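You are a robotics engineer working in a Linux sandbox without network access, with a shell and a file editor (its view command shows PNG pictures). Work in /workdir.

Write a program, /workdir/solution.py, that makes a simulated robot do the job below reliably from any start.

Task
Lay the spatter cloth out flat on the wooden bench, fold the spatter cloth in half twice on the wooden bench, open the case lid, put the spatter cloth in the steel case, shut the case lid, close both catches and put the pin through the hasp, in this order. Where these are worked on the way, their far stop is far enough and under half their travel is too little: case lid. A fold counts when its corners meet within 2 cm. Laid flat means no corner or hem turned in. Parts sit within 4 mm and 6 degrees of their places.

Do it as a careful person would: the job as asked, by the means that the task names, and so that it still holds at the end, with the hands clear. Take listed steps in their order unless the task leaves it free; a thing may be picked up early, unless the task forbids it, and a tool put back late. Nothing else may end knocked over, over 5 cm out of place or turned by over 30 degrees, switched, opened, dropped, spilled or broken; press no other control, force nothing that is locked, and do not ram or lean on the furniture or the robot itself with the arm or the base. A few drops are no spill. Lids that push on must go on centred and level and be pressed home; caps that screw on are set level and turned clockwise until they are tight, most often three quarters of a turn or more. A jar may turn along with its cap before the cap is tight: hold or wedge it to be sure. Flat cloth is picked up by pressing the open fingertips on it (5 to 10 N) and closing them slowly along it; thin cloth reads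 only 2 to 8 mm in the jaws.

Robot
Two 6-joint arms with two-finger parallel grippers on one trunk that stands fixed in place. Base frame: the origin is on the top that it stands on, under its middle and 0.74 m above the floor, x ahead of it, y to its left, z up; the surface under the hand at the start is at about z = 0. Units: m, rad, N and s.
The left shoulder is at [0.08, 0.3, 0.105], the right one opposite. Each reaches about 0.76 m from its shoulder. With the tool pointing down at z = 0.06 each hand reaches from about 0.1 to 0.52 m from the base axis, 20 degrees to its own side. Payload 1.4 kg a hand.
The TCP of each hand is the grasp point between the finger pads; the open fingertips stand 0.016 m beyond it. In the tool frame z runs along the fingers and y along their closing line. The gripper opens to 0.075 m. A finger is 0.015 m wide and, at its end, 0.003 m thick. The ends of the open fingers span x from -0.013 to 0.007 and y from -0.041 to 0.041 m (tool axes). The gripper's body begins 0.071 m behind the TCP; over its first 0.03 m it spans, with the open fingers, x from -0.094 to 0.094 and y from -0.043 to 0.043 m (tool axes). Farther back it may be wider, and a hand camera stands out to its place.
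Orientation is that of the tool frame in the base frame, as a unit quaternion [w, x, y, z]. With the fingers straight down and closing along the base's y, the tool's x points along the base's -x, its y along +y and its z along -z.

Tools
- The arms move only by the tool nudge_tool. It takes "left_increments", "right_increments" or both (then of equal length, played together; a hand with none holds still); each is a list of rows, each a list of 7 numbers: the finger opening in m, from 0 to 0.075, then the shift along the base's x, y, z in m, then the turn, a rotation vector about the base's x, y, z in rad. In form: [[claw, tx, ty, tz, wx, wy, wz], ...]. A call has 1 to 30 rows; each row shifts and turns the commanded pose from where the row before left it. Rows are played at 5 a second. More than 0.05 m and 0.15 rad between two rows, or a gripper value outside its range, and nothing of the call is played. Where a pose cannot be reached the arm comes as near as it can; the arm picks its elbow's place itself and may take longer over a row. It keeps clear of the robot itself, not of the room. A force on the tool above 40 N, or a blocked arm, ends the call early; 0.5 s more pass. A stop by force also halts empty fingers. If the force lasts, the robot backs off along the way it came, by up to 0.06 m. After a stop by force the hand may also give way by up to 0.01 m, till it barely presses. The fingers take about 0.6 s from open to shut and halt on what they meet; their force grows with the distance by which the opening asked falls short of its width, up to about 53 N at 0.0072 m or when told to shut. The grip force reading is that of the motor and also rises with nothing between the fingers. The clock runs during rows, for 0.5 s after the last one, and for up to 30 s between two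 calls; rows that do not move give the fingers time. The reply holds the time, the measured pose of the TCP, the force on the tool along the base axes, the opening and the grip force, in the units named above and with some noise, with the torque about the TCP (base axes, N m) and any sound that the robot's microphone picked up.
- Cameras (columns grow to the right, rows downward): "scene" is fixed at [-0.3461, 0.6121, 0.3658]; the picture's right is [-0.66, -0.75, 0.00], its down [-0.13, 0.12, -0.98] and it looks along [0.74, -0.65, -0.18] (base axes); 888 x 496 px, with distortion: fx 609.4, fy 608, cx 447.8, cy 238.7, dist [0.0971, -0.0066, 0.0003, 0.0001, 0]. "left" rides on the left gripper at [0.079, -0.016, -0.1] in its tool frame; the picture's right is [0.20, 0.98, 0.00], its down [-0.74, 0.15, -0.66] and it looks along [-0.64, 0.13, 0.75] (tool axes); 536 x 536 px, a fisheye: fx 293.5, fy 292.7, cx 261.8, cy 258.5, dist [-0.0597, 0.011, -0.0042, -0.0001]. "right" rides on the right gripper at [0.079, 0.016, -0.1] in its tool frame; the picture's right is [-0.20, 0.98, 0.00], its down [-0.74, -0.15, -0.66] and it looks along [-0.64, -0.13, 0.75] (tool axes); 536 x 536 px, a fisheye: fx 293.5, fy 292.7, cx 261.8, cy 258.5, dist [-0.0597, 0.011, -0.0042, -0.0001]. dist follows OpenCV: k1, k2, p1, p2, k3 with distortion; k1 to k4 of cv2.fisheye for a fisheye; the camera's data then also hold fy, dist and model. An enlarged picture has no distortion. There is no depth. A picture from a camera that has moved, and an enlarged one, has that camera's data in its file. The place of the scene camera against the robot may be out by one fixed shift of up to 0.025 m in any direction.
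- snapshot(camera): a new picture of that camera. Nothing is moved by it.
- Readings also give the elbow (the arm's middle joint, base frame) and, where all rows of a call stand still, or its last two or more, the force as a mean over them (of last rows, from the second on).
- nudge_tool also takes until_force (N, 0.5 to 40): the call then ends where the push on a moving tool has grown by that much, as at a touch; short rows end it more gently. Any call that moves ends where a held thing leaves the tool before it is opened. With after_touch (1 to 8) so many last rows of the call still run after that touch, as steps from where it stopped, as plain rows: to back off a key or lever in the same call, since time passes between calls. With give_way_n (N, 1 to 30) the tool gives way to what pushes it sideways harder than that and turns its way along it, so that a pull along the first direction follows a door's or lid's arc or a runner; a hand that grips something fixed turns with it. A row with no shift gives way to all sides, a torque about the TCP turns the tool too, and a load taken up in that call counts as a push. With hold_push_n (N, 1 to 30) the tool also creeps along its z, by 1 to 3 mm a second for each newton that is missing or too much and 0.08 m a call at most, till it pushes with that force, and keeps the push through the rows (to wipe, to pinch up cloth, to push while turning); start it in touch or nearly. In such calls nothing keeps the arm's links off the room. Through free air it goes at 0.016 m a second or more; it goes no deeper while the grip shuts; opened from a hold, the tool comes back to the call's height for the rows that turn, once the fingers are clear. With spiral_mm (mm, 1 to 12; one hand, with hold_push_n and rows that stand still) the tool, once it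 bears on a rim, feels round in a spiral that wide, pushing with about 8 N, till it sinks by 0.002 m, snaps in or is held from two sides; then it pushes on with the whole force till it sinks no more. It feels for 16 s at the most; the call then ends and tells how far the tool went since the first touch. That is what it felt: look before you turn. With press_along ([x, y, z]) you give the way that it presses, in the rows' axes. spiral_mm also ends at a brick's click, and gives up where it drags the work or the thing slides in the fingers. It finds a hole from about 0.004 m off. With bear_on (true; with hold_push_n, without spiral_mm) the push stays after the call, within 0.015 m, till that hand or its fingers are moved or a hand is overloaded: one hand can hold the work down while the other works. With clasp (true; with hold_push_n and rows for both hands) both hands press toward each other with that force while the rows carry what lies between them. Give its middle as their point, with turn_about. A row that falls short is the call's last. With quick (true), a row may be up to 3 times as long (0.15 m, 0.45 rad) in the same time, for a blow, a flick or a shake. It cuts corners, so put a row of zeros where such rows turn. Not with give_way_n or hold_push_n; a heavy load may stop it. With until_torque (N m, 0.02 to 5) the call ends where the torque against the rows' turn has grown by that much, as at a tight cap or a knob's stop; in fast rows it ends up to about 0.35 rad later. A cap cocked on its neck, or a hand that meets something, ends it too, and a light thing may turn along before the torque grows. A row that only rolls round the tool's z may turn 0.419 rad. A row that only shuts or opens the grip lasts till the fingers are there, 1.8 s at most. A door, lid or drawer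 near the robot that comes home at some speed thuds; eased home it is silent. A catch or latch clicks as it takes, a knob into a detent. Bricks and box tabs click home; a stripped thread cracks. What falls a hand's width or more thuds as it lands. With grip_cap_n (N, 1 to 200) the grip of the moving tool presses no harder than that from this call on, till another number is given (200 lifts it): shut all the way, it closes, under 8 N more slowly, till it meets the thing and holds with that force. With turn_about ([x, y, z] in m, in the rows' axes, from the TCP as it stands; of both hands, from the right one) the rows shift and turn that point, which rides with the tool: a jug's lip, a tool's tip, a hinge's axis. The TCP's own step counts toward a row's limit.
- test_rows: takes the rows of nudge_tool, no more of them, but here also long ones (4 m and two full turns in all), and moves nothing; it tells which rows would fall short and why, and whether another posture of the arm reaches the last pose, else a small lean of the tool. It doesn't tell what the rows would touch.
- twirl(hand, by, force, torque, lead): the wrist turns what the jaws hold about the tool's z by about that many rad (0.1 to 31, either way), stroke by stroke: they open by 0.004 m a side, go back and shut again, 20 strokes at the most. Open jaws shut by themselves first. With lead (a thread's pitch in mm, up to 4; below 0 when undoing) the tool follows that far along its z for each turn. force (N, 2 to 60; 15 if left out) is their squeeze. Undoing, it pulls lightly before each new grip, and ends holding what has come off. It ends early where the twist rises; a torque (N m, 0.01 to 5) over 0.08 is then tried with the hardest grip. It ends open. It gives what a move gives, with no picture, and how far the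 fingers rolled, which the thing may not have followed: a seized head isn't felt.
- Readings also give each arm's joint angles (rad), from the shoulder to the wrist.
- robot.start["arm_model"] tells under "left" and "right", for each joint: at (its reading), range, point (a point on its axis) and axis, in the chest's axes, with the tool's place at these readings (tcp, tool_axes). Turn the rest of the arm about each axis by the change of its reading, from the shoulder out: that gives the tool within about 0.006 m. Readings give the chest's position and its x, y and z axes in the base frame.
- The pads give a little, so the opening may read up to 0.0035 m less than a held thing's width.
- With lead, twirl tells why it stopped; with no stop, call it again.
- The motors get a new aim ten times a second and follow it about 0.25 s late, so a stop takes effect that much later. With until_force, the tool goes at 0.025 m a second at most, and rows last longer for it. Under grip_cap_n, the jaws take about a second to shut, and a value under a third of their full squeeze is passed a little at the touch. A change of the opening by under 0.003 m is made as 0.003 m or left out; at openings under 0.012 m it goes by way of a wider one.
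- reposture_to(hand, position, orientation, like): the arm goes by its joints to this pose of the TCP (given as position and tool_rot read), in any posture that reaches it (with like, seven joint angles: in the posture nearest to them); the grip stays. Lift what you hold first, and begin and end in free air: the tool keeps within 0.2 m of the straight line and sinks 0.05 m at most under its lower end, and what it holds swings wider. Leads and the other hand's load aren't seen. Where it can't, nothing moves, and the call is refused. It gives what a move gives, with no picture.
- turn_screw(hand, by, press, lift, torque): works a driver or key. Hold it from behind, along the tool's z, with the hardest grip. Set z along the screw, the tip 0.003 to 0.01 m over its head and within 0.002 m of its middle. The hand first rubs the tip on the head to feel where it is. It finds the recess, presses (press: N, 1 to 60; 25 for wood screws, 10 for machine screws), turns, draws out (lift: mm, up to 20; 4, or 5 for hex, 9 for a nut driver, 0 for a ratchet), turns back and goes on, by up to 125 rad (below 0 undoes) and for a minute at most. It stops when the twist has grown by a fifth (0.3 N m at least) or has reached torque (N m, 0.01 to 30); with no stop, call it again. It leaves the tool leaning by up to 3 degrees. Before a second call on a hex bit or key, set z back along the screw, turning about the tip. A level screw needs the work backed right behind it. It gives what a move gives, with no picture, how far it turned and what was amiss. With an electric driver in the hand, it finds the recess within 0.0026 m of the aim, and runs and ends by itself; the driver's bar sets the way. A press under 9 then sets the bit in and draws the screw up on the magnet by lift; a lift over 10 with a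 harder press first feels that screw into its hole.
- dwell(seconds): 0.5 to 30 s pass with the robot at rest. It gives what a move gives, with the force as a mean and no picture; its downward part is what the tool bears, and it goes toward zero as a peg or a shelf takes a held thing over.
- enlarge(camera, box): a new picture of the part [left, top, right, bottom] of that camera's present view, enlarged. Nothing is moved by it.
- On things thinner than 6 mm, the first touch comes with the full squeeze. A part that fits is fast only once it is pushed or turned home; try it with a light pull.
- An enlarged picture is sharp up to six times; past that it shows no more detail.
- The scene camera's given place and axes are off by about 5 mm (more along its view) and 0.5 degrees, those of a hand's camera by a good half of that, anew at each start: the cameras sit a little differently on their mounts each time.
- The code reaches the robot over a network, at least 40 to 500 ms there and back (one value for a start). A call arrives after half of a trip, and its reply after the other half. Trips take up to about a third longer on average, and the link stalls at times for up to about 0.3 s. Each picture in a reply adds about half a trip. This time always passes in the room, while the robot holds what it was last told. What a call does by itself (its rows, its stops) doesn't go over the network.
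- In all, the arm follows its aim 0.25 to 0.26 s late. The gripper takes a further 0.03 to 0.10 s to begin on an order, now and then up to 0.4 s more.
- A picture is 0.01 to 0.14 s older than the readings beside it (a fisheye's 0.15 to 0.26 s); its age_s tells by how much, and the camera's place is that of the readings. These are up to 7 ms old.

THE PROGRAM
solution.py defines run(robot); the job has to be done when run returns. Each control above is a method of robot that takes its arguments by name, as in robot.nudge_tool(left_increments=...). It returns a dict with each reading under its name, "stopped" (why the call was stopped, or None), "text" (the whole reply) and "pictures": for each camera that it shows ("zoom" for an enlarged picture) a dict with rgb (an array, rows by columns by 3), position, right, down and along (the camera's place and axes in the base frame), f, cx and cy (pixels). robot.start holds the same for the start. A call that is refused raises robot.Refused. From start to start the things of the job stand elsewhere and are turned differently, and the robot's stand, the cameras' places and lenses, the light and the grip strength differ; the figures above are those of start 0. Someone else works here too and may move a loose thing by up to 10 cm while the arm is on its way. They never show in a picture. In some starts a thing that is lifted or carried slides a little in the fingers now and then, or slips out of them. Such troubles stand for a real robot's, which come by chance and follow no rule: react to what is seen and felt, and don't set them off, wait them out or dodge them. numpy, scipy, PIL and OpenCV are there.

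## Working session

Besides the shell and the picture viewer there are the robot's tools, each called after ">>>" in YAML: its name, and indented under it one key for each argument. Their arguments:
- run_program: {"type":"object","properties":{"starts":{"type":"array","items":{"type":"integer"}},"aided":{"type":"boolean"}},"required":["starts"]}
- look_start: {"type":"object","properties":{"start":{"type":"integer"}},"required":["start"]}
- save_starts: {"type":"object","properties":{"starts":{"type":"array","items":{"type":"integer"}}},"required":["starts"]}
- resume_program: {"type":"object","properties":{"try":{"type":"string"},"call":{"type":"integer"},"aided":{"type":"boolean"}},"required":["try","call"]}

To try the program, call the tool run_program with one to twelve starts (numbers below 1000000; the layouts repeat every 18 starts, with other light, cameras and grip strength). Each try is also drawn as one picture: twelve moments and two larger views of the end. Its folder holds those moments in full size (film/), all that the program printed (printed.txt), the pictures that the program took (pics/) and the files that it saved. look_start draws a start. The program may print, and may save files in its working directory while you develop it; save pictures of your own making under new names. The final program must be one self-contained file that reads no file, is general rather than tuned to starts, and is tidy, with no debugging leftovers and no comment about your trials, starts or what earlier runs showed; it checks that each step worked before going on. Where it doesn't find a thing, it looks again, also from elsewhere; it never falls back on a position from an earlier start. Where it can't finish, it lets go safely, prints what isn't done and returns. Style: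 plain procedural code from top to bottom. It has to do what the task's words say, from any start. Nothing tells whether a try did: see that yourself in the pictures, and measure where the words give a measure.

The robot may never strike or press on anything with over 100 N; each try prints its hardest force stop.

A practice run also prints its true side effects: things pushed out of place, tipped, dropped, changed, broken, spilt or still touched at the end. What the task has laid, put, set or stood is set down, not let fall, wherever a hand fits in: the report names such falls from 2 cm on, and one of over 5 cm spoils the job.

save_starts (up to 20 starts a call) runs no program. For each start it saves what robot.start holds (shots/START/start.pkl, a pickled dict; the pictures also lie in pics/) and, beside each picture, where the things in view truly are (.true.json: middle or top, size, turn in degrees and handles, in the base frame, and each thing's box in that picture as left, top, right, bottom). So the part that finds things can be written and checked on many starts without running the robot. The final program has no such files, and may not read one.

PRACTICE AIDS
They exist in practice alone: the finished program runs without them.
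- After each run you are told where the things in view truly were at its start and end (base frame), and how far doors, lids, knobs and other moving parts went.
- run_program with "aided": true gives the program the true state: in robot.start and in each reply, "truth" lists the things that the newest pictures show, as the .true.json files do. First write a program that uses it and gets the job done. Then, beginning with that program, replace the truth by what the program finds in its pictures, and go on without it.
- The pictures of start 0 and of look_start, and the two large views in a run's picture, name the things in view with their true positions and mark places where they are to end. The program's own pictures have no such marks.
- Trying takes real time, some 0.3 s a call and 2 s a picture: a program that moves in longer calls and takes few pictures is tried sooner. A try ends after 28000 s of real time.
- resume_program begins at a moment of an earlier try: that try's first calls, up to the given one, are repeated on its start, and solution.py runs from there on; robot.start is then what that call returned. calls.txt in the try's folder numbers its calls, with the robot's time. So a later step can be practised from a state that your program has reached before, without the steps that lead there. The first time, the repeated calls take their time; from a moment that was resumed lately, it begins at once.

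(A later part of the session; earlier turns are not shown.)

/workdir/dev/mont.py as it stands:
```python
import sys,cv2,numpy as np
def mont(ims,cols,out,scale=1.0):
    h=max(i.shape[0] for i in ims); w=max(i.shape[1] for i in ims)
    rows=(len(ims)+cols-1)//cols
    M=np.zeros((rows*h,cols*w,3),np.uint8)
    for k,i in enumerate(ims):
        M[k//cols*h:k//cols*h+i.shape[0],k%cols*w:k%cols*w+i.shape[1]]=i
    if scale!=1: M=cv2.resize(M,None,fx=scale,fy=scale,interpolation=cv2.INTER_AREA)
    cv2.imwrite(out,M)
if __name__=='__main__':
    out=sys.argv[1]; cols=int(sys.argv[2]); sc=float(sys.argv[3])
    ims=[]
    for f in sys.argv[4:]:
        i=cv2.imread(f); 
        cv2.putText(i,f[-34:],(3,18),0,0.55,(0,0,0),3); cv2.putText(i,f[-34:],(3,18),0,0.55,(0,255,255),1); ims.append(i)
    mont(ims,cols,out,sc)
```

```bash
cd /workdir; ls src dev runs; wc -l src/*; cat dev/brief.sh; cat dev/al2.py
```

```text
dev:
a.png
al.py
al2.py
b.png
ba.py
ba0.pkl
ba2.pkl
ba7.pkl
body.py
brief.sh
cal.pkl
cal2.pkl
e1.py
e2.py
e3.py
fake.py
fit.py
fit2.py
fit3.py
kin.py
lib0.py
lib1.py
lib2.py
m0.png
m2.png
mk.py
mk2.py
mont.py
savecal.py
sfm.py
sfm0.pkl
sfm2.pkl
sfm7.pkl
t1.py
t10.py
t2.py
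t3.py
t4.py
t5.py
t6.py
t7.py
t8.py
t9.py
tie.py
tie0.pkl
tie2.pkl
tie7.pkl
v15.py
v15b.py
v15c.py
v15d.py
vc.py
vis0.py

runs:
002_start9
003_start0
004_start0
005_start0
005_start2
005_start7
007_start0
007_start2
007_start7
008_start0
008_start1
008_start10
008_start12
008_start13
008_start17
008_start2
008_start3
008_start4
008_start7
008_start8
008_start9
009_start0
009_start1
009_start2
009_start3
009_start8
009_start9
010_start1
010_start2
010_start3
010_start4
010_start8
011_start1
011_start3
011_start8
011_start9
012_start1
012_start17
012_start7
012_start9
013_start1
013_start17
013_start2
013_start3
013_start4
013_start8
013_start9
014_start0
015_start1
015_start17
015_start2
015_start3
015_start4
015_start7
015_start8
015_start9
016_start0
016_start1
016_start10
016_start12
016_start13
016_start17
016_start2
016_start3
016_start4
016_start7
016_start8
016_start9

src:
a_geom.py
b_calib.py
c_move.py
d_hold.py
dev.py
e_see.py
f_flat.py
h_case.py
x1.py
x2.py
x3.py
x4.py
x5.py
x6.py
x7.py
x8.py
  168 src/a_geom.py
  113 src/b_calib.py
  303 src/c_move.py
  133 src/d_hold.py
   63 src/dev.py
  197 src/e_see.py
  197 src/f_flat.py
  269 src/h_case.py
    9 src/x1.py
   56 src/x2.py
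   21 src/x3.py
   26 src/x4.py
   42 src/x5.py
   17 src/x6.py
   14 src/x7.py
   41 src/x8.py
 1669 total
cd /workdir; for d in runs/$1_start*; do echo == $d; grep -vE "^\[[^]]*\]    .* tip \[.* w [-0-9.e]+ [-0-9.e]+ +(stops so far.*)?$" $d/log.txt | grep -vE "\]   view|\] span|\] again|\] carry|${2:-zzz}" | sed -E 's/ w=[0-9]+//; s/([0-9]\.[0-9]{3})[0-9]+/\1/g; s/,0.001\]/]/g' | cut -c1-${3:-170}; done
import sys,glob,json,os,pickle,time
sys.path.insert(0,'/workdir/dev')
from mont import mont
def use(*names):
    for f in names: exec(compile(open(f'/workdir/src/{f}.py').read(),f'/workdir/src/{f}.py','exec'),globals())
use('a_geom')
np.set_printoptions(suppress=True,precision=4,linewidth=170)
def oldshots(d):
    out=[]; last=None
    for e in pickle.load(open(d+'/log.pkl','rb')):
        if 'left_position' in e: last=e
        if 'rgb' in e and e['cam'] in SIDE:
            c=dict(e['pictures'][e['cam']]); c.update(rgb=e['rgb'],hand=e['cam'],q=read_joints(last,e['cam']),grip=last[e['cam']+'_grip_width'],tag=e['tag'],truth=e.get('truth')); out.append(c)
    return out
def startpkl(s): return pickle.load(open(f'/workdir/shots/{s}/start.pkl','rb'))
CS=[(.37,.095),(.32,.095),(.32,.095),(.37,.045),(.42,.095),(.32,.095),(.42,.095),(.42,.045),(.32,.145),(.37,.095),(.42,.095),(.32,.095),(.42,.045),(.37,.145),(.32,.095),(.32,.095),(.32,.145),(.32,.195)]
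def load(run,s=None):
    d=glob.glob(f'/workdir/runs/{run:03d}_*' if s is None else f'/workdir/runs/{run:03d}_start{s}')[0]
    L=pickle.load(open(d+'/log.pkl','rb'))
    for v in L['views']: v['rgb']=cv2.imdecode(v['png'],-1)
    vars(S).update(L['state']); S.random=np.random.default_rng(0)
    return L['views']
def bgr(v,label=''):
    im=v['rgb'][...,::-1].copy()
    if label: cv2.putText(im,str(label),(3,20),0,0.6,(0,0,0),4); cv2.putText(im,str(label),(3,20),0,0.6,(0,255,255),1)
    return im
def dots(im,v,P,col=(255,0,255),r=2):
    for u in project(v,np.reshape(P,(-1,3))):
        if np.isfinite(u).all() and abs(u).max()<5000: cv2.circle(im,tuple(u.round().astype(int)),r,col,-1)
    return im
def to_map(P):
    l=in_case(P); return np.stack([(l[...,1]-MAP_Y[0])/CELL,(l[...,0]-MAP_X[0])/CELL],-1)
def topview(v,mask=None,corners=(),label='',s=None,box=(-.26,.16,-.56,-.12)):
    im=sample(v,v['rgb'],map_points())[...,::-1].astype(np.uint8).copy()
    if mask is not None: cv2.drawContours(im,[outline(mask)],-1,(255,255,255),1)
    a=((np.array(box[:2])-MAP_X[0])/CELL).round().astype(int); b=((np.array(box[2:])-MAP_Y[0])/CELL).round().astype(int)
    im=im[a[0]:a[1],b[0]:b[1]][::-1,::-1].copy()
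    px=lambda P:tuple((np.array([b[1]-1,a[1]-1])-to_map(P)).round().astype(int))
    for c in corners:
        for e in c['edges']: cv2.line(im,px(c['point']),px(c['point']+e['along']*e['run']),(0,255,0),1)
        cv2.putText(im,f"{c['doubt']:.1f}",px(c['point']-c['inward']*0.02),0,0.5,(0,0,0),2)
    t=v['truth'].get('spatter cloth')
    if t and s is not None:
        for k,c in enumerate(np.array(t['own_corners'])-[*CS[s%18],0]):
            p=px(in_room(*c)); cv2.circle(im,p,2,(255,0,0),-1); cv2.putText(im,str(k),p,0,0.5,(255,0,0),2)
        label=f"{label} {t['lies_open']} {t['top_z']}"
    cv2.putText(im,str(label),(5,20),0,0.6,(0,0,0),4); cv2.putText(im,str(label),(5,20),0,0.6,(255,255,255),1)
    return im
```

```bash
cd /workdir; cat src/a_geom.py src/c_move.py src/d_hold.py
```

```text
"""Lay the spatter cloth flat, fold it twice, shut it in the steel case, close the catches and pin the hasp."""
from types import SimpleNamespace

import cv2
import numpy as np
from scipy.ndimage import label, map_coordinates
from scipy.optimize import least_squares
from scipy.spatial.transform import Rotation

# ---------------------------------------------------------------- the arms

SIDE = {"left": 1.0, "right": -1.0}
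OTHER = {"left": "right", "right": "left"}
JOINT_LOW = np.array([-2.5, -1.536, 0.4, -1.536, -1.536, -2.059])
JOINT_HIGH = np.array([2.5, 2.059, 3.054, 1.536, 1.536, 2.059])
DOWN = np.diag([-1.0, 1.0, -1.0])
UP = np.array([0.0, 0.0, 1.0])
TIP = np.array([0.003, 0.0, 0.016])  # between the fingertips, in tool axes
OPEN = 0.075

S = SimpleNamespace()  # what the program knows of the robot and the bench


class Failed(Exception):
    """A step could not be done."""


def unit(v):
    v = np.asarray(v, float)
    return v / (np.linalg.norm(v, axis=-1, keepdims=True) + 1e-12)


def size(v):
    return np.linalg.norm(v, axis=-1)


def turn(axis, angle):
    """Rotation matrices about the x, y or z axis (0, 1, 2)."""
    angle = np.asarray(angle, float)
    i, j = (axis + 1) % 3, (axis + 2) % 3
    R = np.zeros(angle.shape + (3, 3))
    R[..., axis, axis] = 1
    R[..., i, i] = R[..., j, j] = np.cos(angle)
    R[..., j, i] = np.sin(angle)
    R[..., i, j] = -np.sin(angle)
    return R


def spin(vector):
    return Rotation.from_rotvec(vector).as_matrix()


def arm_base(hand):
    return np.array([0.06, 0.3 * SIDE[hand], 0.105])


def links(hand, q):
    """Origin and axes of the upper arm, the forearm, the wrist and the tool at joint angles q."""
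    q = np.moveaxis(np.asarray(q, float), -1, 0)
    post = turn(2, q[0])
    upper = post @ turn(1, q[1])
    fore = upper @ turn(1, q[2])
    wrist = fore @ turn(1, q[3])
    tool = wrist @ turn(0, q[4]) @ turn(2, q[5])
    shoulder = arm_base(hand) + post @ [0.02, 0, 0]
    elbow = shoulder + upper @ [0, 0, 0.264]
    swivel = elbow + fore @ [-0.06, 0, 0.245] + wrist @ [0, 0, 0.074]
    return (shoulder, upper), (elbow, fore), (swivel, wrist), (swivel + tool @ [0.044, 0, 0.1663], tool)


def forward(hand, q):
    return links(hand, q)[3]


def inverse(hand, p, R):
    """Joint angles for TCP poses; NaN where the arm is too short."""
    w = p - R @ [0.044, 0, 0.1663] - arm_base(hand)
    post = np.arctan2(w[..., 1], w[..., 0])
    M = turn(2, -post) @ R
    pitch = (np.arctan2(M[..., 0, 2], M[..., 2, 2]) + 1) % (2 * np.pi) - 1
    out = size(w[..., :2]) - 0.02 - 0.074 * np.sin(pitch)
    up = w[..., 2] - 0.074 * np.cos(pitch)
    a, b = 0.264, np.hypot(0.06, 0.245)
    cosine = (out ** 2 + up ** 2 - a ** 2 - b ** 2) / (2 * a * b)
    bend = np.arccos(np.where(abs(cosine) > 1, np.nan, cosine))
    lift = np.arctan2(out, up) - np.arctan2(b * np.sin(bend), a + b * np.cos(bend))
    elbow = bend + np.arctan2(0.06, 0.245)
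    swing = -np.arcsin(np.clip(M[..., 1, 2], -1, 1))
    return np.stack([post, lift, elbow, pitch - lift - elbow, swing, np.arctan2(M[..., 1, 0], M[..., 1, 1])], -1)


def joint_room(q):
    """How far the tightest joint is from its limit, or the wrist from over the base; negative out of reach."""
    pitch = np.cumsum(q[..., 1:4], -1)
    out = 0.02 + np.sin(pitch) @ [0.264, 0.245, 0.074] - 0.06 * np.cos(pitch[..., 1])
    return np.nan_to_num(np.minimum(np.minimum(q - JOINT_LOW, JOINT_HIGH - q).min(-1), 4 * (out - 0.05)), nan=-1.0)


def read_joints(reply, hand):
    j, s = reply[hand + "_joint angles"], -SIDE[hand]
    return np.array([s * j[0], j[1], j[3], j[4], s * (j[5] - np.pi / 2), s * j[6]])


def true_tool(hand, q, errors):
    """The true TCP pose at readings q. errors: joint offsets, base shift, camera shift and turn, base tilt."""
    p, R = forward(hand, q + errors[:6])
    tilt = spin([*errors[15:], 0])
    return (p - arm_base(hand)) @ tilt.T + arm_base(hand) + errors[6:9], tilt @ R


def readings_for(hand, p, R):
    """The joint readings at which the TCP truly has this pose."""
    errors = S.errors[hand]
    tilt = spin([*errors[15:], 0])
    return inverse(hand, (p - arm_base(hand) - errors[6:9]) @ tilt + arm_base(hand), tilt.T @ R) - errors[:6]


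def true_camera(hand, q, errors):
    p, R = true_tool(hand, q, errors)
    s = SIDE[hand]
    along, right = unit([-0.643, 0.133 * s, 0.754]), unit([0.203 * s, 0.979, 0])
    down = unit(np.cross(along, right))
    mount = np.column_stack([np.cross(down, along), down, along])
    return p + R @ ([0.079, -0.0163 * s, -0.1002] + errors[9:12]), R @ spin(errors[12:15]) @ mount


# ---------------------------------------------------------------- the cameras

def to_pixels(view, X):
    """Pixels of points given in the camera's own axes."""
    r = np.hypot(X[..., 0], X[..., 1]) + 1e-12
    if view.get("model") == "fisheye":
        t = np.minimum(np.arctan2(r, X[..., 2]), 1.5)
        scale = t * np.polyval([*view["dist"][3::-1], 1], t * t) / r
    else:
        scale = 1 / np.maximum(X[..., 2], 1e-6)
    return X[..., :2] * scale[..., None] * [view["f"], view.get("fy", view["f"])] + [view["cx"], view["cy"]]


def to_rays(view, pixels):
    """Directions of pixels in the camera's own axes."""
    xy = (np.asarray(pixels, float) - [view["cx"], view["cy"]]) / [view["f"], view.get("fy", view["f"])]
    t = r = size(xy)[..., None]
    if view.get("model") == "fisheye":
        for _ in range(8):
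            t = np.minimum(r / np.polyval([*view["dist"][3::-1], 1], t * t), 1.5)
    else:
        t = np.arctan(r)
    return np.concatenate([unit(xy) * np.sin(t), np.cos(t)], -1)


def project(view, points):
    return to_pixels(view, (np.asarray(points, float) - view["eye"]) @ view["axes"])


def rays(view, pixels):
    return to_rays(view, pixels) @ view["axes"].T


def on_plane(view, pixels, z):
    d = rays(view, pixels)
    return view["eye"] + d * ((z - view["eye"][2]) / np.minimum(d[..., 2:], -1e-6))


def sample(view, image, points):
    """The values of an image of this view at a grid of points in the room."""
    uv = project(view, points).astype(np.float32)
    return cv2.remap(image.astype(np.float32), uv[..., 0], uv[..., 1], cv2.INTER_LINEAR)


# ---------------------------------------------------------------- keeping clear

def in_room(x, y, z=0.0):
    """A point given in the case's frame: x along the hinge, y from the catches to the hinge."""
    return np.stack(np.broadcast_arrays(x, y, z), -1) @ turn(2, S.case[2]).T + [S.case[0], S.case[1], 0]


def in_case(points):
    return (np.asarray(points, float) - [S.case[0], S.case[1], 0]) @ turn(2, S.case[2])


def body(hand, q, grip):
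    """Centres and radii of spheres that cover the arm. The fingers come first and the upper arm last."""
    half = grip / 2
    finger = ((0.002, 0.002, 0.012, 0.004), (-0.002, 0.003, 0, 0.008), (-0.008, 0.004, -0.015, 0.012),
              (-0.012, 0.007, -0.035, 0.016), (-0.006, 0.012, -0.058, 0.015), (-0.04, 0.008, -0.052, 0.02),
              (-0.08, 0.012, -0.06, 0.014))
    gripper = [[x, side * (half + y), z, r] for x, y, z, r in finger for side in (1, -1)]
    gripper += [[x, y, -0.083, 0.017] for x in (-0.078, -0.044, -0.012) for y in (-0.03, 0.03)]
    gripper += [[-0.07, 0, -0.105, 0.03], [-0.044, 0, -0.115, 0.034], [-0.044, 0, -0.15, 0.034],
                [0.03, -0.008 * SIDE[hand], -0.11, 0.01], [0.085, -0.016 * SIDE[hand], -0.104, 0.02]]
    parts = ([[0, 0, z, 0.038] for z in (0, 0.07, 0.14, 0.2)],
             [[0, 0, 0, 0.05]] + [[-0.06, 0, z, 0.035] for z in (0.05, 0.11, 0.17)],
             [[-0.07, 0, 0, 0.044], [-0.03, 0, -0.04, 0.035], [0, 0, -0.074, 0.045]], gripper)
    centres = [origin[..., None, :] + np.array(part)[:, :3] @ np.swapaxes(R, -1, -2)
               for (origin, R), part in zip(links(hand, q + S.errors[hand][:6]), parts)]
    radii = np.concatenate([np.array(part)[:, 3] for part in parts[::-1]])
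    return np.concatenate(centres[::-1], -2) + S.errors[hand][6:9], radii


def box_distance(points, low, high):
    gap = np.maximum(np.array(low) - points, points - np.array(high))
    return size(np.maximum(gap, 0)) + np.minimum(gap.max(-1), 0)


def clearance(hand, q, grip=OPEN, floor=0.0, case=True, other=True):
    """The arm's least distance from the room. The bench counts as `floor` high, and not for the fingers at 0."""
    centres, radii = body(hand, q, grip)
    own = size(centres[..., :-4, None, :] - centres[..., None, -4:-1, :]).min(-1) - radii[-1] - 0.008
    own[..., -4:] = 1
    centres, radii = centres[..., :-4, :], radii[:-4]
    local = in_case(centres)
    bench = centres[..., 2] - floor
    if floor == 0:
        bench[..., :8] = 1
    gaps = [own, bench, 0.866 * (S.far - local[..., 0]) + 0.5 * local[..., 2],
            box_distance(local, [-1, -2, -1], [-0.025, S.side, 0.045]), box_distance(local, [-1, 0.2, -1], [1, 2, 0.075]),
            size(centres[..., :2]) - np.where(centres[..., 2] < 0.12, 0.055, 0.03),
            size(centres - arm_base(hand) + [0, 0, 0.05]) - 0.06]
    if case:
        gaps += [box_distance(local, [-0.112, -0.115, -1], [0.112, 0.12, 0.056]),
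                 box_distance(local, [-0.14, -0.087, -1], [0, -0.063, 0.056]),
                 box_distance(local, [-0.088, -0.172, -1], [0.088, -0.1, 0.042]),
                 box_distance(local, [-0.088, -0.14, -1], [0.088, -0.1, 0.06]),
                 box_distance(local, [-0.052, -0.072, -1], [0.052, -0.058, 0.088])]
        if S.lid_open:
            gaps.append(box_distance(local, [-0.112, 0.11, -1], [0.112, 0.19, 0.29]))
    if other:
        theirs, their_radii = body(OTHER[hand], joints(OTHER[hand]), OPEN)
        squares = (centres ** 2).sum(-1)[..., None] - 2 * centres @ theirs.T + (theirs ** 2).sum(-1)
        gaps.append((np.sqrt(abs(squares)) - their_radii).min(-1) - 0.025)
    return np.nan_to_num((np.min(gaps, 0) - radii).min(-1), nan=-1.0)


# ---------------------------------------------------------------- moving

def joints(hand):
    return read_joints(S.reply, hand)


def tip_pose(hand):
    p, R = true_tool(hand, joints(hand), S.errors[hand])
    return p + R @ TIP, R


def joints_at(hand, tip, R):
    return readings_for(hand, tip - R @ TIP, R)


def width(hand):
    return S.reply[hand + "_grip_width"]


def angle_between(A, B):
    return np.arccos(np.clip(((A * B).sum((-1, -2)) - 1) / 2, -1, 1))


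def hand_axes(yaw, lean=0.0):
    """Fingers down and closing across the heading `yaw`, their tips leaning forward along it."""
    return turn(2, yaw) @ turn(1, -np.asarray(lean)) @ DOWN


def play(rows, **options):
    """Send rows to the hands. Returns why they were stopped, if they were."""
    for first in range(0, max(map(len, rows.values())), 30):
        part = {hand: np.array(r[first:first + 30], float) for hand, r in rows.items()}
        S.reply = S.robot.nudge_tool(**{hand + "_increments": r.tolist() for hand, r in part.items()}, **options)
        S.grip.update({hand: r[-1, 0] for hand, r in part.items()})
        if S.reply["stopped"]:
            return S.reply["stopped"]
    return None


def follow(paths, step=0.035, grip=None, **options):
    """Run the hands together along finely spaced paths of joint readings, at most `step` a row."""
    poses = {hand: forward(hand, path) for hand, path in paths.items()}
    if any(np.isnan(p).any() for p, _ in poses.values()):
        raise Failed("a place is out of reach")
    effort = np.max([np.maximum(size(np.diff(p, axis=0)) / step, angle_between(R[1:], R[:-1]) / 0.135)
                     for p, R in poses.values()], 0)
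    effort = np.r_[0, np.cumsum(effort + 1e-6)]
    marks = np.linspace(0, effort[-1], int(effort[-1]) + 2)
    rows = {}
    for hand, path in paths.items():
        p, R = forward(hand, np.stack([np.interp(marks, effort, joint) for joint in np.transpose(path)], -1))
        turns = Rotation.from_matrix(R[1:] @ R[:-1].transpose(0, 2, 1)).as_rotvec()
        rows[hand] = np.c_[np.full(len(turns), S.grip[hand] if grip is None else grip), np.diff(p, axis=0), turns]
    return play(rows, **options)


def through(waypoints, pieces=12):
    """A finely spaced path through joint waypoints."""
    return np.concatenate([np.linspace(a, b, pieces, axis=-2) for a, b in zip(waypoints, waypoints[1:])], -2)


def line(hand, tip, R=None):
    """The joint path on which the fingertips go straight to a place."""
    start, R0 = tip_pose(hand)
    share = np.linspace(0, 1, 25)[:, None]
    turning = np.zeros(3) if R is None else Rotation.from_matrix(R @ R0.T).as_rotvec()
    return joints_at(hand, start + share * (tip - start), spin(share * turning) @ R0)


def go(hand, tip, R=None, **options):
    return follow({hand: line(hand, tip, R)}, **options)


def shift(hands, by, step=0.03, **options):
    """Move the hands by a vector without turning them."""
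    count = int(size(np.array(by, float)) / step) + 1
    return play({hand: [[S.grip[hand], *np.divide(by, count), 0, 0, 0]] * count for hand in hands}, **options)


def settle(aims, within=0.0012):
    """Take out what the soft joints leave between the fingertips and their aims."""
    for _ in range(4):
        misses = {hand: aim - tip_pose(hand)[0] for hand, aim in aims.items()}
        rows = {hand: [[S.grip[hand], *miss * min(1, 0.03 / size(miss)), 0, 0, 0]]
                for hand, miss in misses.items() if size(miss) > within}
        if not rows or play(rows):
            return


def fingers(hands, openings, **options):
    return play({hand: [[opening, 0, 0, 0, 0, 0, 0] for opening in openings] for hand in hands}, **options)


def travel(hand, goal, grip=None, floor=None):
    """Take the arm through free air to the joint readings `goal`, round what is in the way."""
    start, floor = joints(hand), S.pile if floor is None else floor
    spread = np.linspace(0, 0.7, 240)[:, None] * [1, 1, 1, 1, 0.5, 0.3]
    vias = np.clip((start + goal) / 2 + spread * S.random.normal(size=spread.shape), JOINT_LOW + 0.06, JOINT_HIGH - 0.06)
    paths = through([start + 0 * vias, vias, goal + 0 * vias], 9)
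    tight = np.maximum(0.03 - clearance(hand, paths, floor=floor), 0) + 0.3 * np.maximum(0.05 - joint_room(paths), 0)
    via = vias[np.argmin(size(vias - start) + size(vias - goal) + 1000 * (tight ** 2).sum(1) + 10 * tight.sum(1))]
    if follow({hand: through([start, via, goal], 20)}, step=0.045, grip=grip):
        raise Failed(f"the {hand} arm met something on its way")


def park(hand):
    """Fold the arm back over its own base."""
    travel(hand, np.array([0.1 * SIDE[hand], -0.5, 1.95, 1.2, 0, 0]), grip=OPEN)


# ---------------------------------------------------------------- looking

def arms_in_sight(hand, q):
    """The spheres that can hide something from this hand's camera: its own arm above the wrist, and the other arm."""
    (own, own_radii), (theirs, their_radii) = body(hand, q, OPEN), body(OTHER[hand], joints(OTHER[hand]), OPEN)
    fixed = np.r_[theirs, [arm_base(h) - 0.05 * UP for h in SIDE]]
    fixed = np.broadcast_to(fixed, own.shape[:-2] + fixed.shape)
    return np.concatenate([own[..., -8:, :], fixed], -2), np.r_[own_radii[-8:], their_radii, 0.05, 0.05] + 0.008


def look(hand, box=None):
    """A picture from a hand's camera, with the camera's true place."""
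    if box is None:
        view = S.robot.snapshot(camera=hand)["pictures"][hand]
    else:
        view = S.robot.enlarge(camera=hand, box=[int(b) for b in box])["pictures"]["zoom"]
    view = dict(view, hand=hand, q=joints(hand), grip=width(hand), arms=arms_in_sight(hand, joints(hand)))
    view["eye"], view["axes"] = true_camera(hand, view["q"], S.errors[hand])
    keep_view(view)  # dev
    return view


def viewpoints(hand, target, near, far, count=6000, slants=(0, 1)):
    """Reachable joint readings from which the camera sees the target above the fingers."""
    slant, bearing, roll, distance = S.random.uniform([slants[0], 0, 0, near], [slants[1], 7, 7, far], (count, 4)).T
    camera = turn(2, bearing) @ turn(1, np.pi - slant) @ turn(2, roll)
    eye = target - camera[..., 2] * distance[:, None]
    eye0, axes0 = true_camera(hand, joints(hand), S.errors[hand])
    p0, R0 = true_tool(hand, joints(hand), S.errors[hand])
    R = camera @ turn(0, -0.48) @ axes0.T @ R0
    q = readings_for(hand, eye + R @ (R0.T @ (p0 - eye0)), R)
    good = joint_room(q) > 0.1
    good[good] = clearance(hand, q[good], floor=S.pile) > 0.025
    return q[good]


def behind_arms(eye, directions, centres, radii):
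    centres = centres - eye[..., None, :]
    grazing = np.sqrt(np.maximum((centres ** 2).sum(-1) - radii ** 2, 0))
    return (directions @ np.swapaxes(centres, -1, -2) > grazing[..., None, :]).any(-1)


def shows(hand, q, spots):
    """Which spots the camera has in clear sight at joint readings q, and the way from it to each."""
    eye, axes = true_camera(hand, q, S.errors[hand])
    lens = S.robot.start["pictures"][hand]
    ways = spots - eye[..., None, :]
    u, v = np.moveaxis(to_pixels(lens, ways @ axes) - [lens["cx"], lens["cy"]], -1, 0)
    clear = (np.hypot(u, v) < 245) & (v < 0.6 * np.maximum(0, abs(u) - 100) - 55)
    return clear & ~behind_arms(eye, unit(ways), *arms_in_sight(hand, q)), ways


def look_over(hand, spots, views=(), distance=0.35, from_side=False):
    """Take the picture that adds most to what the views so far show of these spots."""
    spots = np.reshape(spots, (-1, 3))
    q = viewpoints(hand, spots.mean(0), 0.6 * distance, 1.5 * distance, 8000, (1.2, 1.7) if from_side else (0, 1))
    if len(q) == 0:
        raise Failed("there is no view of a place")
    clear, ways = shows(hand, q, spots)
    worth = clear * abs(from_side - unit(ways)[..., 2] ** 2) * np.minimum(distance / size(ways), 1)
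    for view in views:
        seen, old_ways = shows(view["hand"], view["q"], spots)
        worth *= np.where(seen, 0.4 * np.minimum(size(unit(ways) - unit(old_ways)) / 0.45, 1), 1)
    travel(hand, q[np.argmax(worth.sum(1) / (1 + 0.04 * size(q - joints(hand))))], grip=OPEN)
    return look(hand)


def square(middle, side, count=5):
    """A level grid of spots about a point."""
    steps = np.linspace(-side / 2, side / 2, count)
    return middle + np.array([[x, y, 0] for x in steps for y in steps])


def rough_case(view):
    """The place (x, y, yaw) of the shut case, if this view shows most of it."""
    mask = case_mask(view)
    if mask is None:
        return None
    points = on_plane(view, outline(mask), CASE_TOP)[:, :2]
    middle, sides, angle = cv2.minAreaRect(points.astype(np.float32) * 1000)
    if min(sides) < 150 or max(sides) > 330:
        return None
    yaws = np.radians(angle) + np.arange(4) * np.pi / 2
    lid = np.stack(np.meshgrid(np.linspace(-0.05, 0.05, 20), np.linspace(-0.09, -0.04, 20), [0.075]), -1)[:, :, 0]
    dark = view["rgb"][..., 1] < 0.6 * np.median(view["rgb"][mask][:, 1])
    handle = [sample(view, dark, lid @ turn(2, yaw).T + np.r_[middle, 0] / 1000).mean() + np.cos(yaw) for yaw in yaws]
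    return np.r_[np.array(middle) / 1000, (yaws[np.argmax(handle)] + np.pi) % (2 * np.pi) - np.pi]


def find_case():
    """Find the case, and from views all round it what the readings of each arm are out by."""
    rest = {hand: joints(hand) for hand in SIDE}
    for hand in SIDE:
        shift([hand], [-0.08, 0, 0.02])
        park(hand)
    for hand, y in (("left", 0.1), ("right", -0.1), ("left", 0.3), ("right", -0.3)):
        case = rough_case(look_over(hand, square([0.35, y, 0], 0.3)))
        if case is not None:
            break
        park(hand)
    else:
        raise Failed("the case was not found")
    S.case, views = case, []
    for _ in range(2):
        for hand in ("left", "right"):
            park(OTHER[hand])
            q = viewpoints(hand, in_room(0, 0, CASE_TOP), 0.2, 0.45, 12000)
            chosen = [q[0]]
            while len(chosen) < 10:
                chosen.append(q[np.argmax(size((q[:, None] - chosen) * [2, 1.5, 1.5, 1.5, 1, 0.7]).min(1))])
            while chosen:
                travel(hand, chosen.pop(np.argmin(size(chosen - joints(hand)))))
                views.append(look(hand))
        S.case, S.errors, left_over = fit_errors(views, S.case, rest)
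        note("case", S.case, "left over", np.percentile(left_over, [50, 80, 100]) * 293, len(left_over))  # dev
        if np.percentile(left_over, 80) < 0.008:
            return
    raise Failed("the views of the case do not agree")


def begin(robot):
    S.robot, S.reply = robot, robot.start
    S.grip = {hand: OPEN for hand in SIDE}
    S.errors = {hand: 0 * ERROR_SPREAD for hand in SIDE}
    S.random = np.random.default_rng(0)
    S.case, S.lid_open = np.array([0.36, 0.1, 0.0]), False
    S.far, S.side, S.pile, S.held = 0.12, -0.505, 0.09, {}


# ---------------------------------------------------------------- taking and carrying

HOVER = 0.06


def heading(v):
    return np.arctan2(v[..., 1], v[..., 0])


def level(angle):
    """The level unit vector with this heading."""
    return np.stack([np.cos(angle), np.sin(angle), 0 * angle], -1)


def wrap(angle, period=2 * np.pi):
    return (angle + period / 2) % period - period / 2


def strain(hand, q, grip, want=0.015, **room):
    """A cost that is nil where the arm has room in its joints and round it, and passes 1 where it has too little."""
    return (np.maximum(0.16 - joint_room(q), 0) / 0.09) ** 4 + (
        np.maximum(want - clearance(hand, q, grip, **room), 0) / (want - 0.004)) ** 4


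def stance(hand, point, closing, grip, later=None, **room):
    """The best tool axes with both fingertips level at a point, closing along the heading `closing`, and their cost.

    later: a place and a turn about the vertical for which the wrist has to have room too."""
    yaw, lean = (a.ravel() for a in np.meshgrid(closing + np.radians(np.arange(0, 360, 5)), np.arange(-0.7, 0.8, 0.05)))
    R = hand_axes(yaw, lean)
    cost = lean ** 2 + 8 * wrap(yaw + np.pi / 2 - closing, np.pi) ** 2
    R, yaw, cost = R[cost < 4], yaw[cost < 4], cost[cost < 4]
    for rise in (0, HOVER):
        q = joints_at(hand, point + rise * UP, R)
        cost = cost + strain(hand, q, grip, **room) + 0.015 * np.nan_to_num((q[:, 4:] ** 2).sum(1))
    if later is not None:
        roll = wrap(yaw - heading(point - arm_base(hand))) + later[1] - wrap(
            heading(later[0] - arm_base(hand)) - heading(point - arm_base(hand)))
        cost = cost + 2 * np.maximum(abs(roll) - 1.9, 0) ** 2
    return R[np.argmin(cost)], cost.min()


def hover(hand, point, R, opening):
    travel(hand, joints_at(hand, point + HOVER * UP, R), grip=opening)


def pinch(hand, point, R, push=7):
    """From above it, press the open fingertips on the cloth and close them along it. True if cloth is then held."""
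    go(hand, point + 0.012 * UP, R, step=0.02)
    settle({hand: point + 0.009 * UP}, 0.002)
    shift([hand], -0.012 * UP)
    fingers([hand], [S.grip[hand]] * 3, hold_push_n=push, press_along=[0, 0, -1])
    look(hand)  # dev
    for _ in range(3):
        steps = [*np.arange(width(hand) - 0.004, 0.002, -0.004), 0, 0]
        if not fingers([hand], steps, hold_push_n=push, press_along=[0, 0, -1]):
            break
    S.held[hand] = heading(R[:, 1]) - np.pi / 2
    ease(hand, 0.015)
    look(hand)  # dev
    note("pinched", hand, width(hand))  # dev
    return holds(hand)


def holds(hand):
    return width(hand) > 0.00025


def ease(hand, height=0.012):
    """Take the push off the bench."""
    aim = tip_pose(hand)[0] * [1, 1, 0] + height * UP
    shift([hand], (0.012 + height) * UP)
    settle({hand: aim}, 0.006)


def plan_carry(hand, route, lean):
    """Joint readings that take the fingertips along a route, the jaws kept square to the cloth as the arm allows."""
    start, R = tip_pose(hand)
    points = through([start, *route], 6)
    turning = Rotation.from_matrix(spin(np.cross(-UP, lean)) @ hand_axes(S.held[hand]) @ R.T).as_rotvec()
    wishes = spin(np.linspace(0, 1, len(points))[:, None] * turning) @ R
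    path = [joints(hand)]
    for point, wish in zip(points[1:], wishes[1:]):
        hem = np.cross(wish[:, 1], UP)
        for spread in (0.4, 0.12, 0.03):
            tries = spin(np.linspace(0, spread, 120)[:, None] * S.random.normal(size=(120, 3))) @ R
            q = joints_at(hand, point, tries)
            cost = 0.6 * angle_between(tries, wish) ** 2 + 2 * (tries[..., 1] @ hem) ** 2 + 0.2 * size(q - path[-1]) ** 2
            best = np.argmin(np.nan_to_num(cost + strain(hand, q, 0, 0.02, other=False), nan=1e9))
            R = tries[best]
        path.append(q[best])


def carry(routes, lean=(0, 0, 0), step=0.02, **options):
    """Take the hands along their routes, turning them to the headings in S.held and tipping them toward `lean`."""
    paths = {hand: plan_carry(hand, route, lean) for hand, route in routes.items()}
    for hand, path in paths.items():  # dev
        note("carry", hand, "room", joint_room(path).min(), "clear", clearance(hand, path, 0, other=False).min(), "jump", abs(np.diff(path, axis=0)).max(), "z", forward(hand, path[-1])[1][:, 2].round(2), "y", forward(hand, path[-1])[1][:, 1].round(2))  # dev
    return follow({hand: through(path, 4) for hand, path in paths.items()}, step, **options)


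def between_hands():
    return tip_pose("right")[0] - tip_pose("left")[0]


def abreast(x, y, z, span):
    """Places for the two hands side by side about a point of the case's frame."""
    return {hand: in_room(x, y + SIDE[hand] * span / 2, z) for hand in SIDE}


def carry_both(stations, **options):
    return carry({hand: [station[hand] for station in stations] for hand in SIDE}, **options)


def stretch(most, step):
    """Move the hands apart till the cloth between them is taut. Returns how far apart they then are."""
    way = unit(between_hands())
    while size(between_hands()) < most:
        stopped = play({hand: [[0, *(-step / 2 * SIDE[hand] * way), 0, 0, 0], [0] * 7, [0] * 7] for hand in SIDE})
        pull = np.subtract(S.reply["left_force"], S.reply["right_force"]) @ way / 2
        note("span", size(between_hands()), "pull", pull)  # dev
        if stopped or pull > 3:
            break
    return size(between_hands())


def let_go(hands, opening=0.04, outward=0.0):
    """Open the fingers where they are and lift them clear."""
    fingers(hands, [0.012, opening / 2, opening, opening])
    carry({hand: [tip_pose(hand)[0] + 0.07 * UP + in_room(outward, 0) - in_room(0, 0)] for hand in hands})
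```

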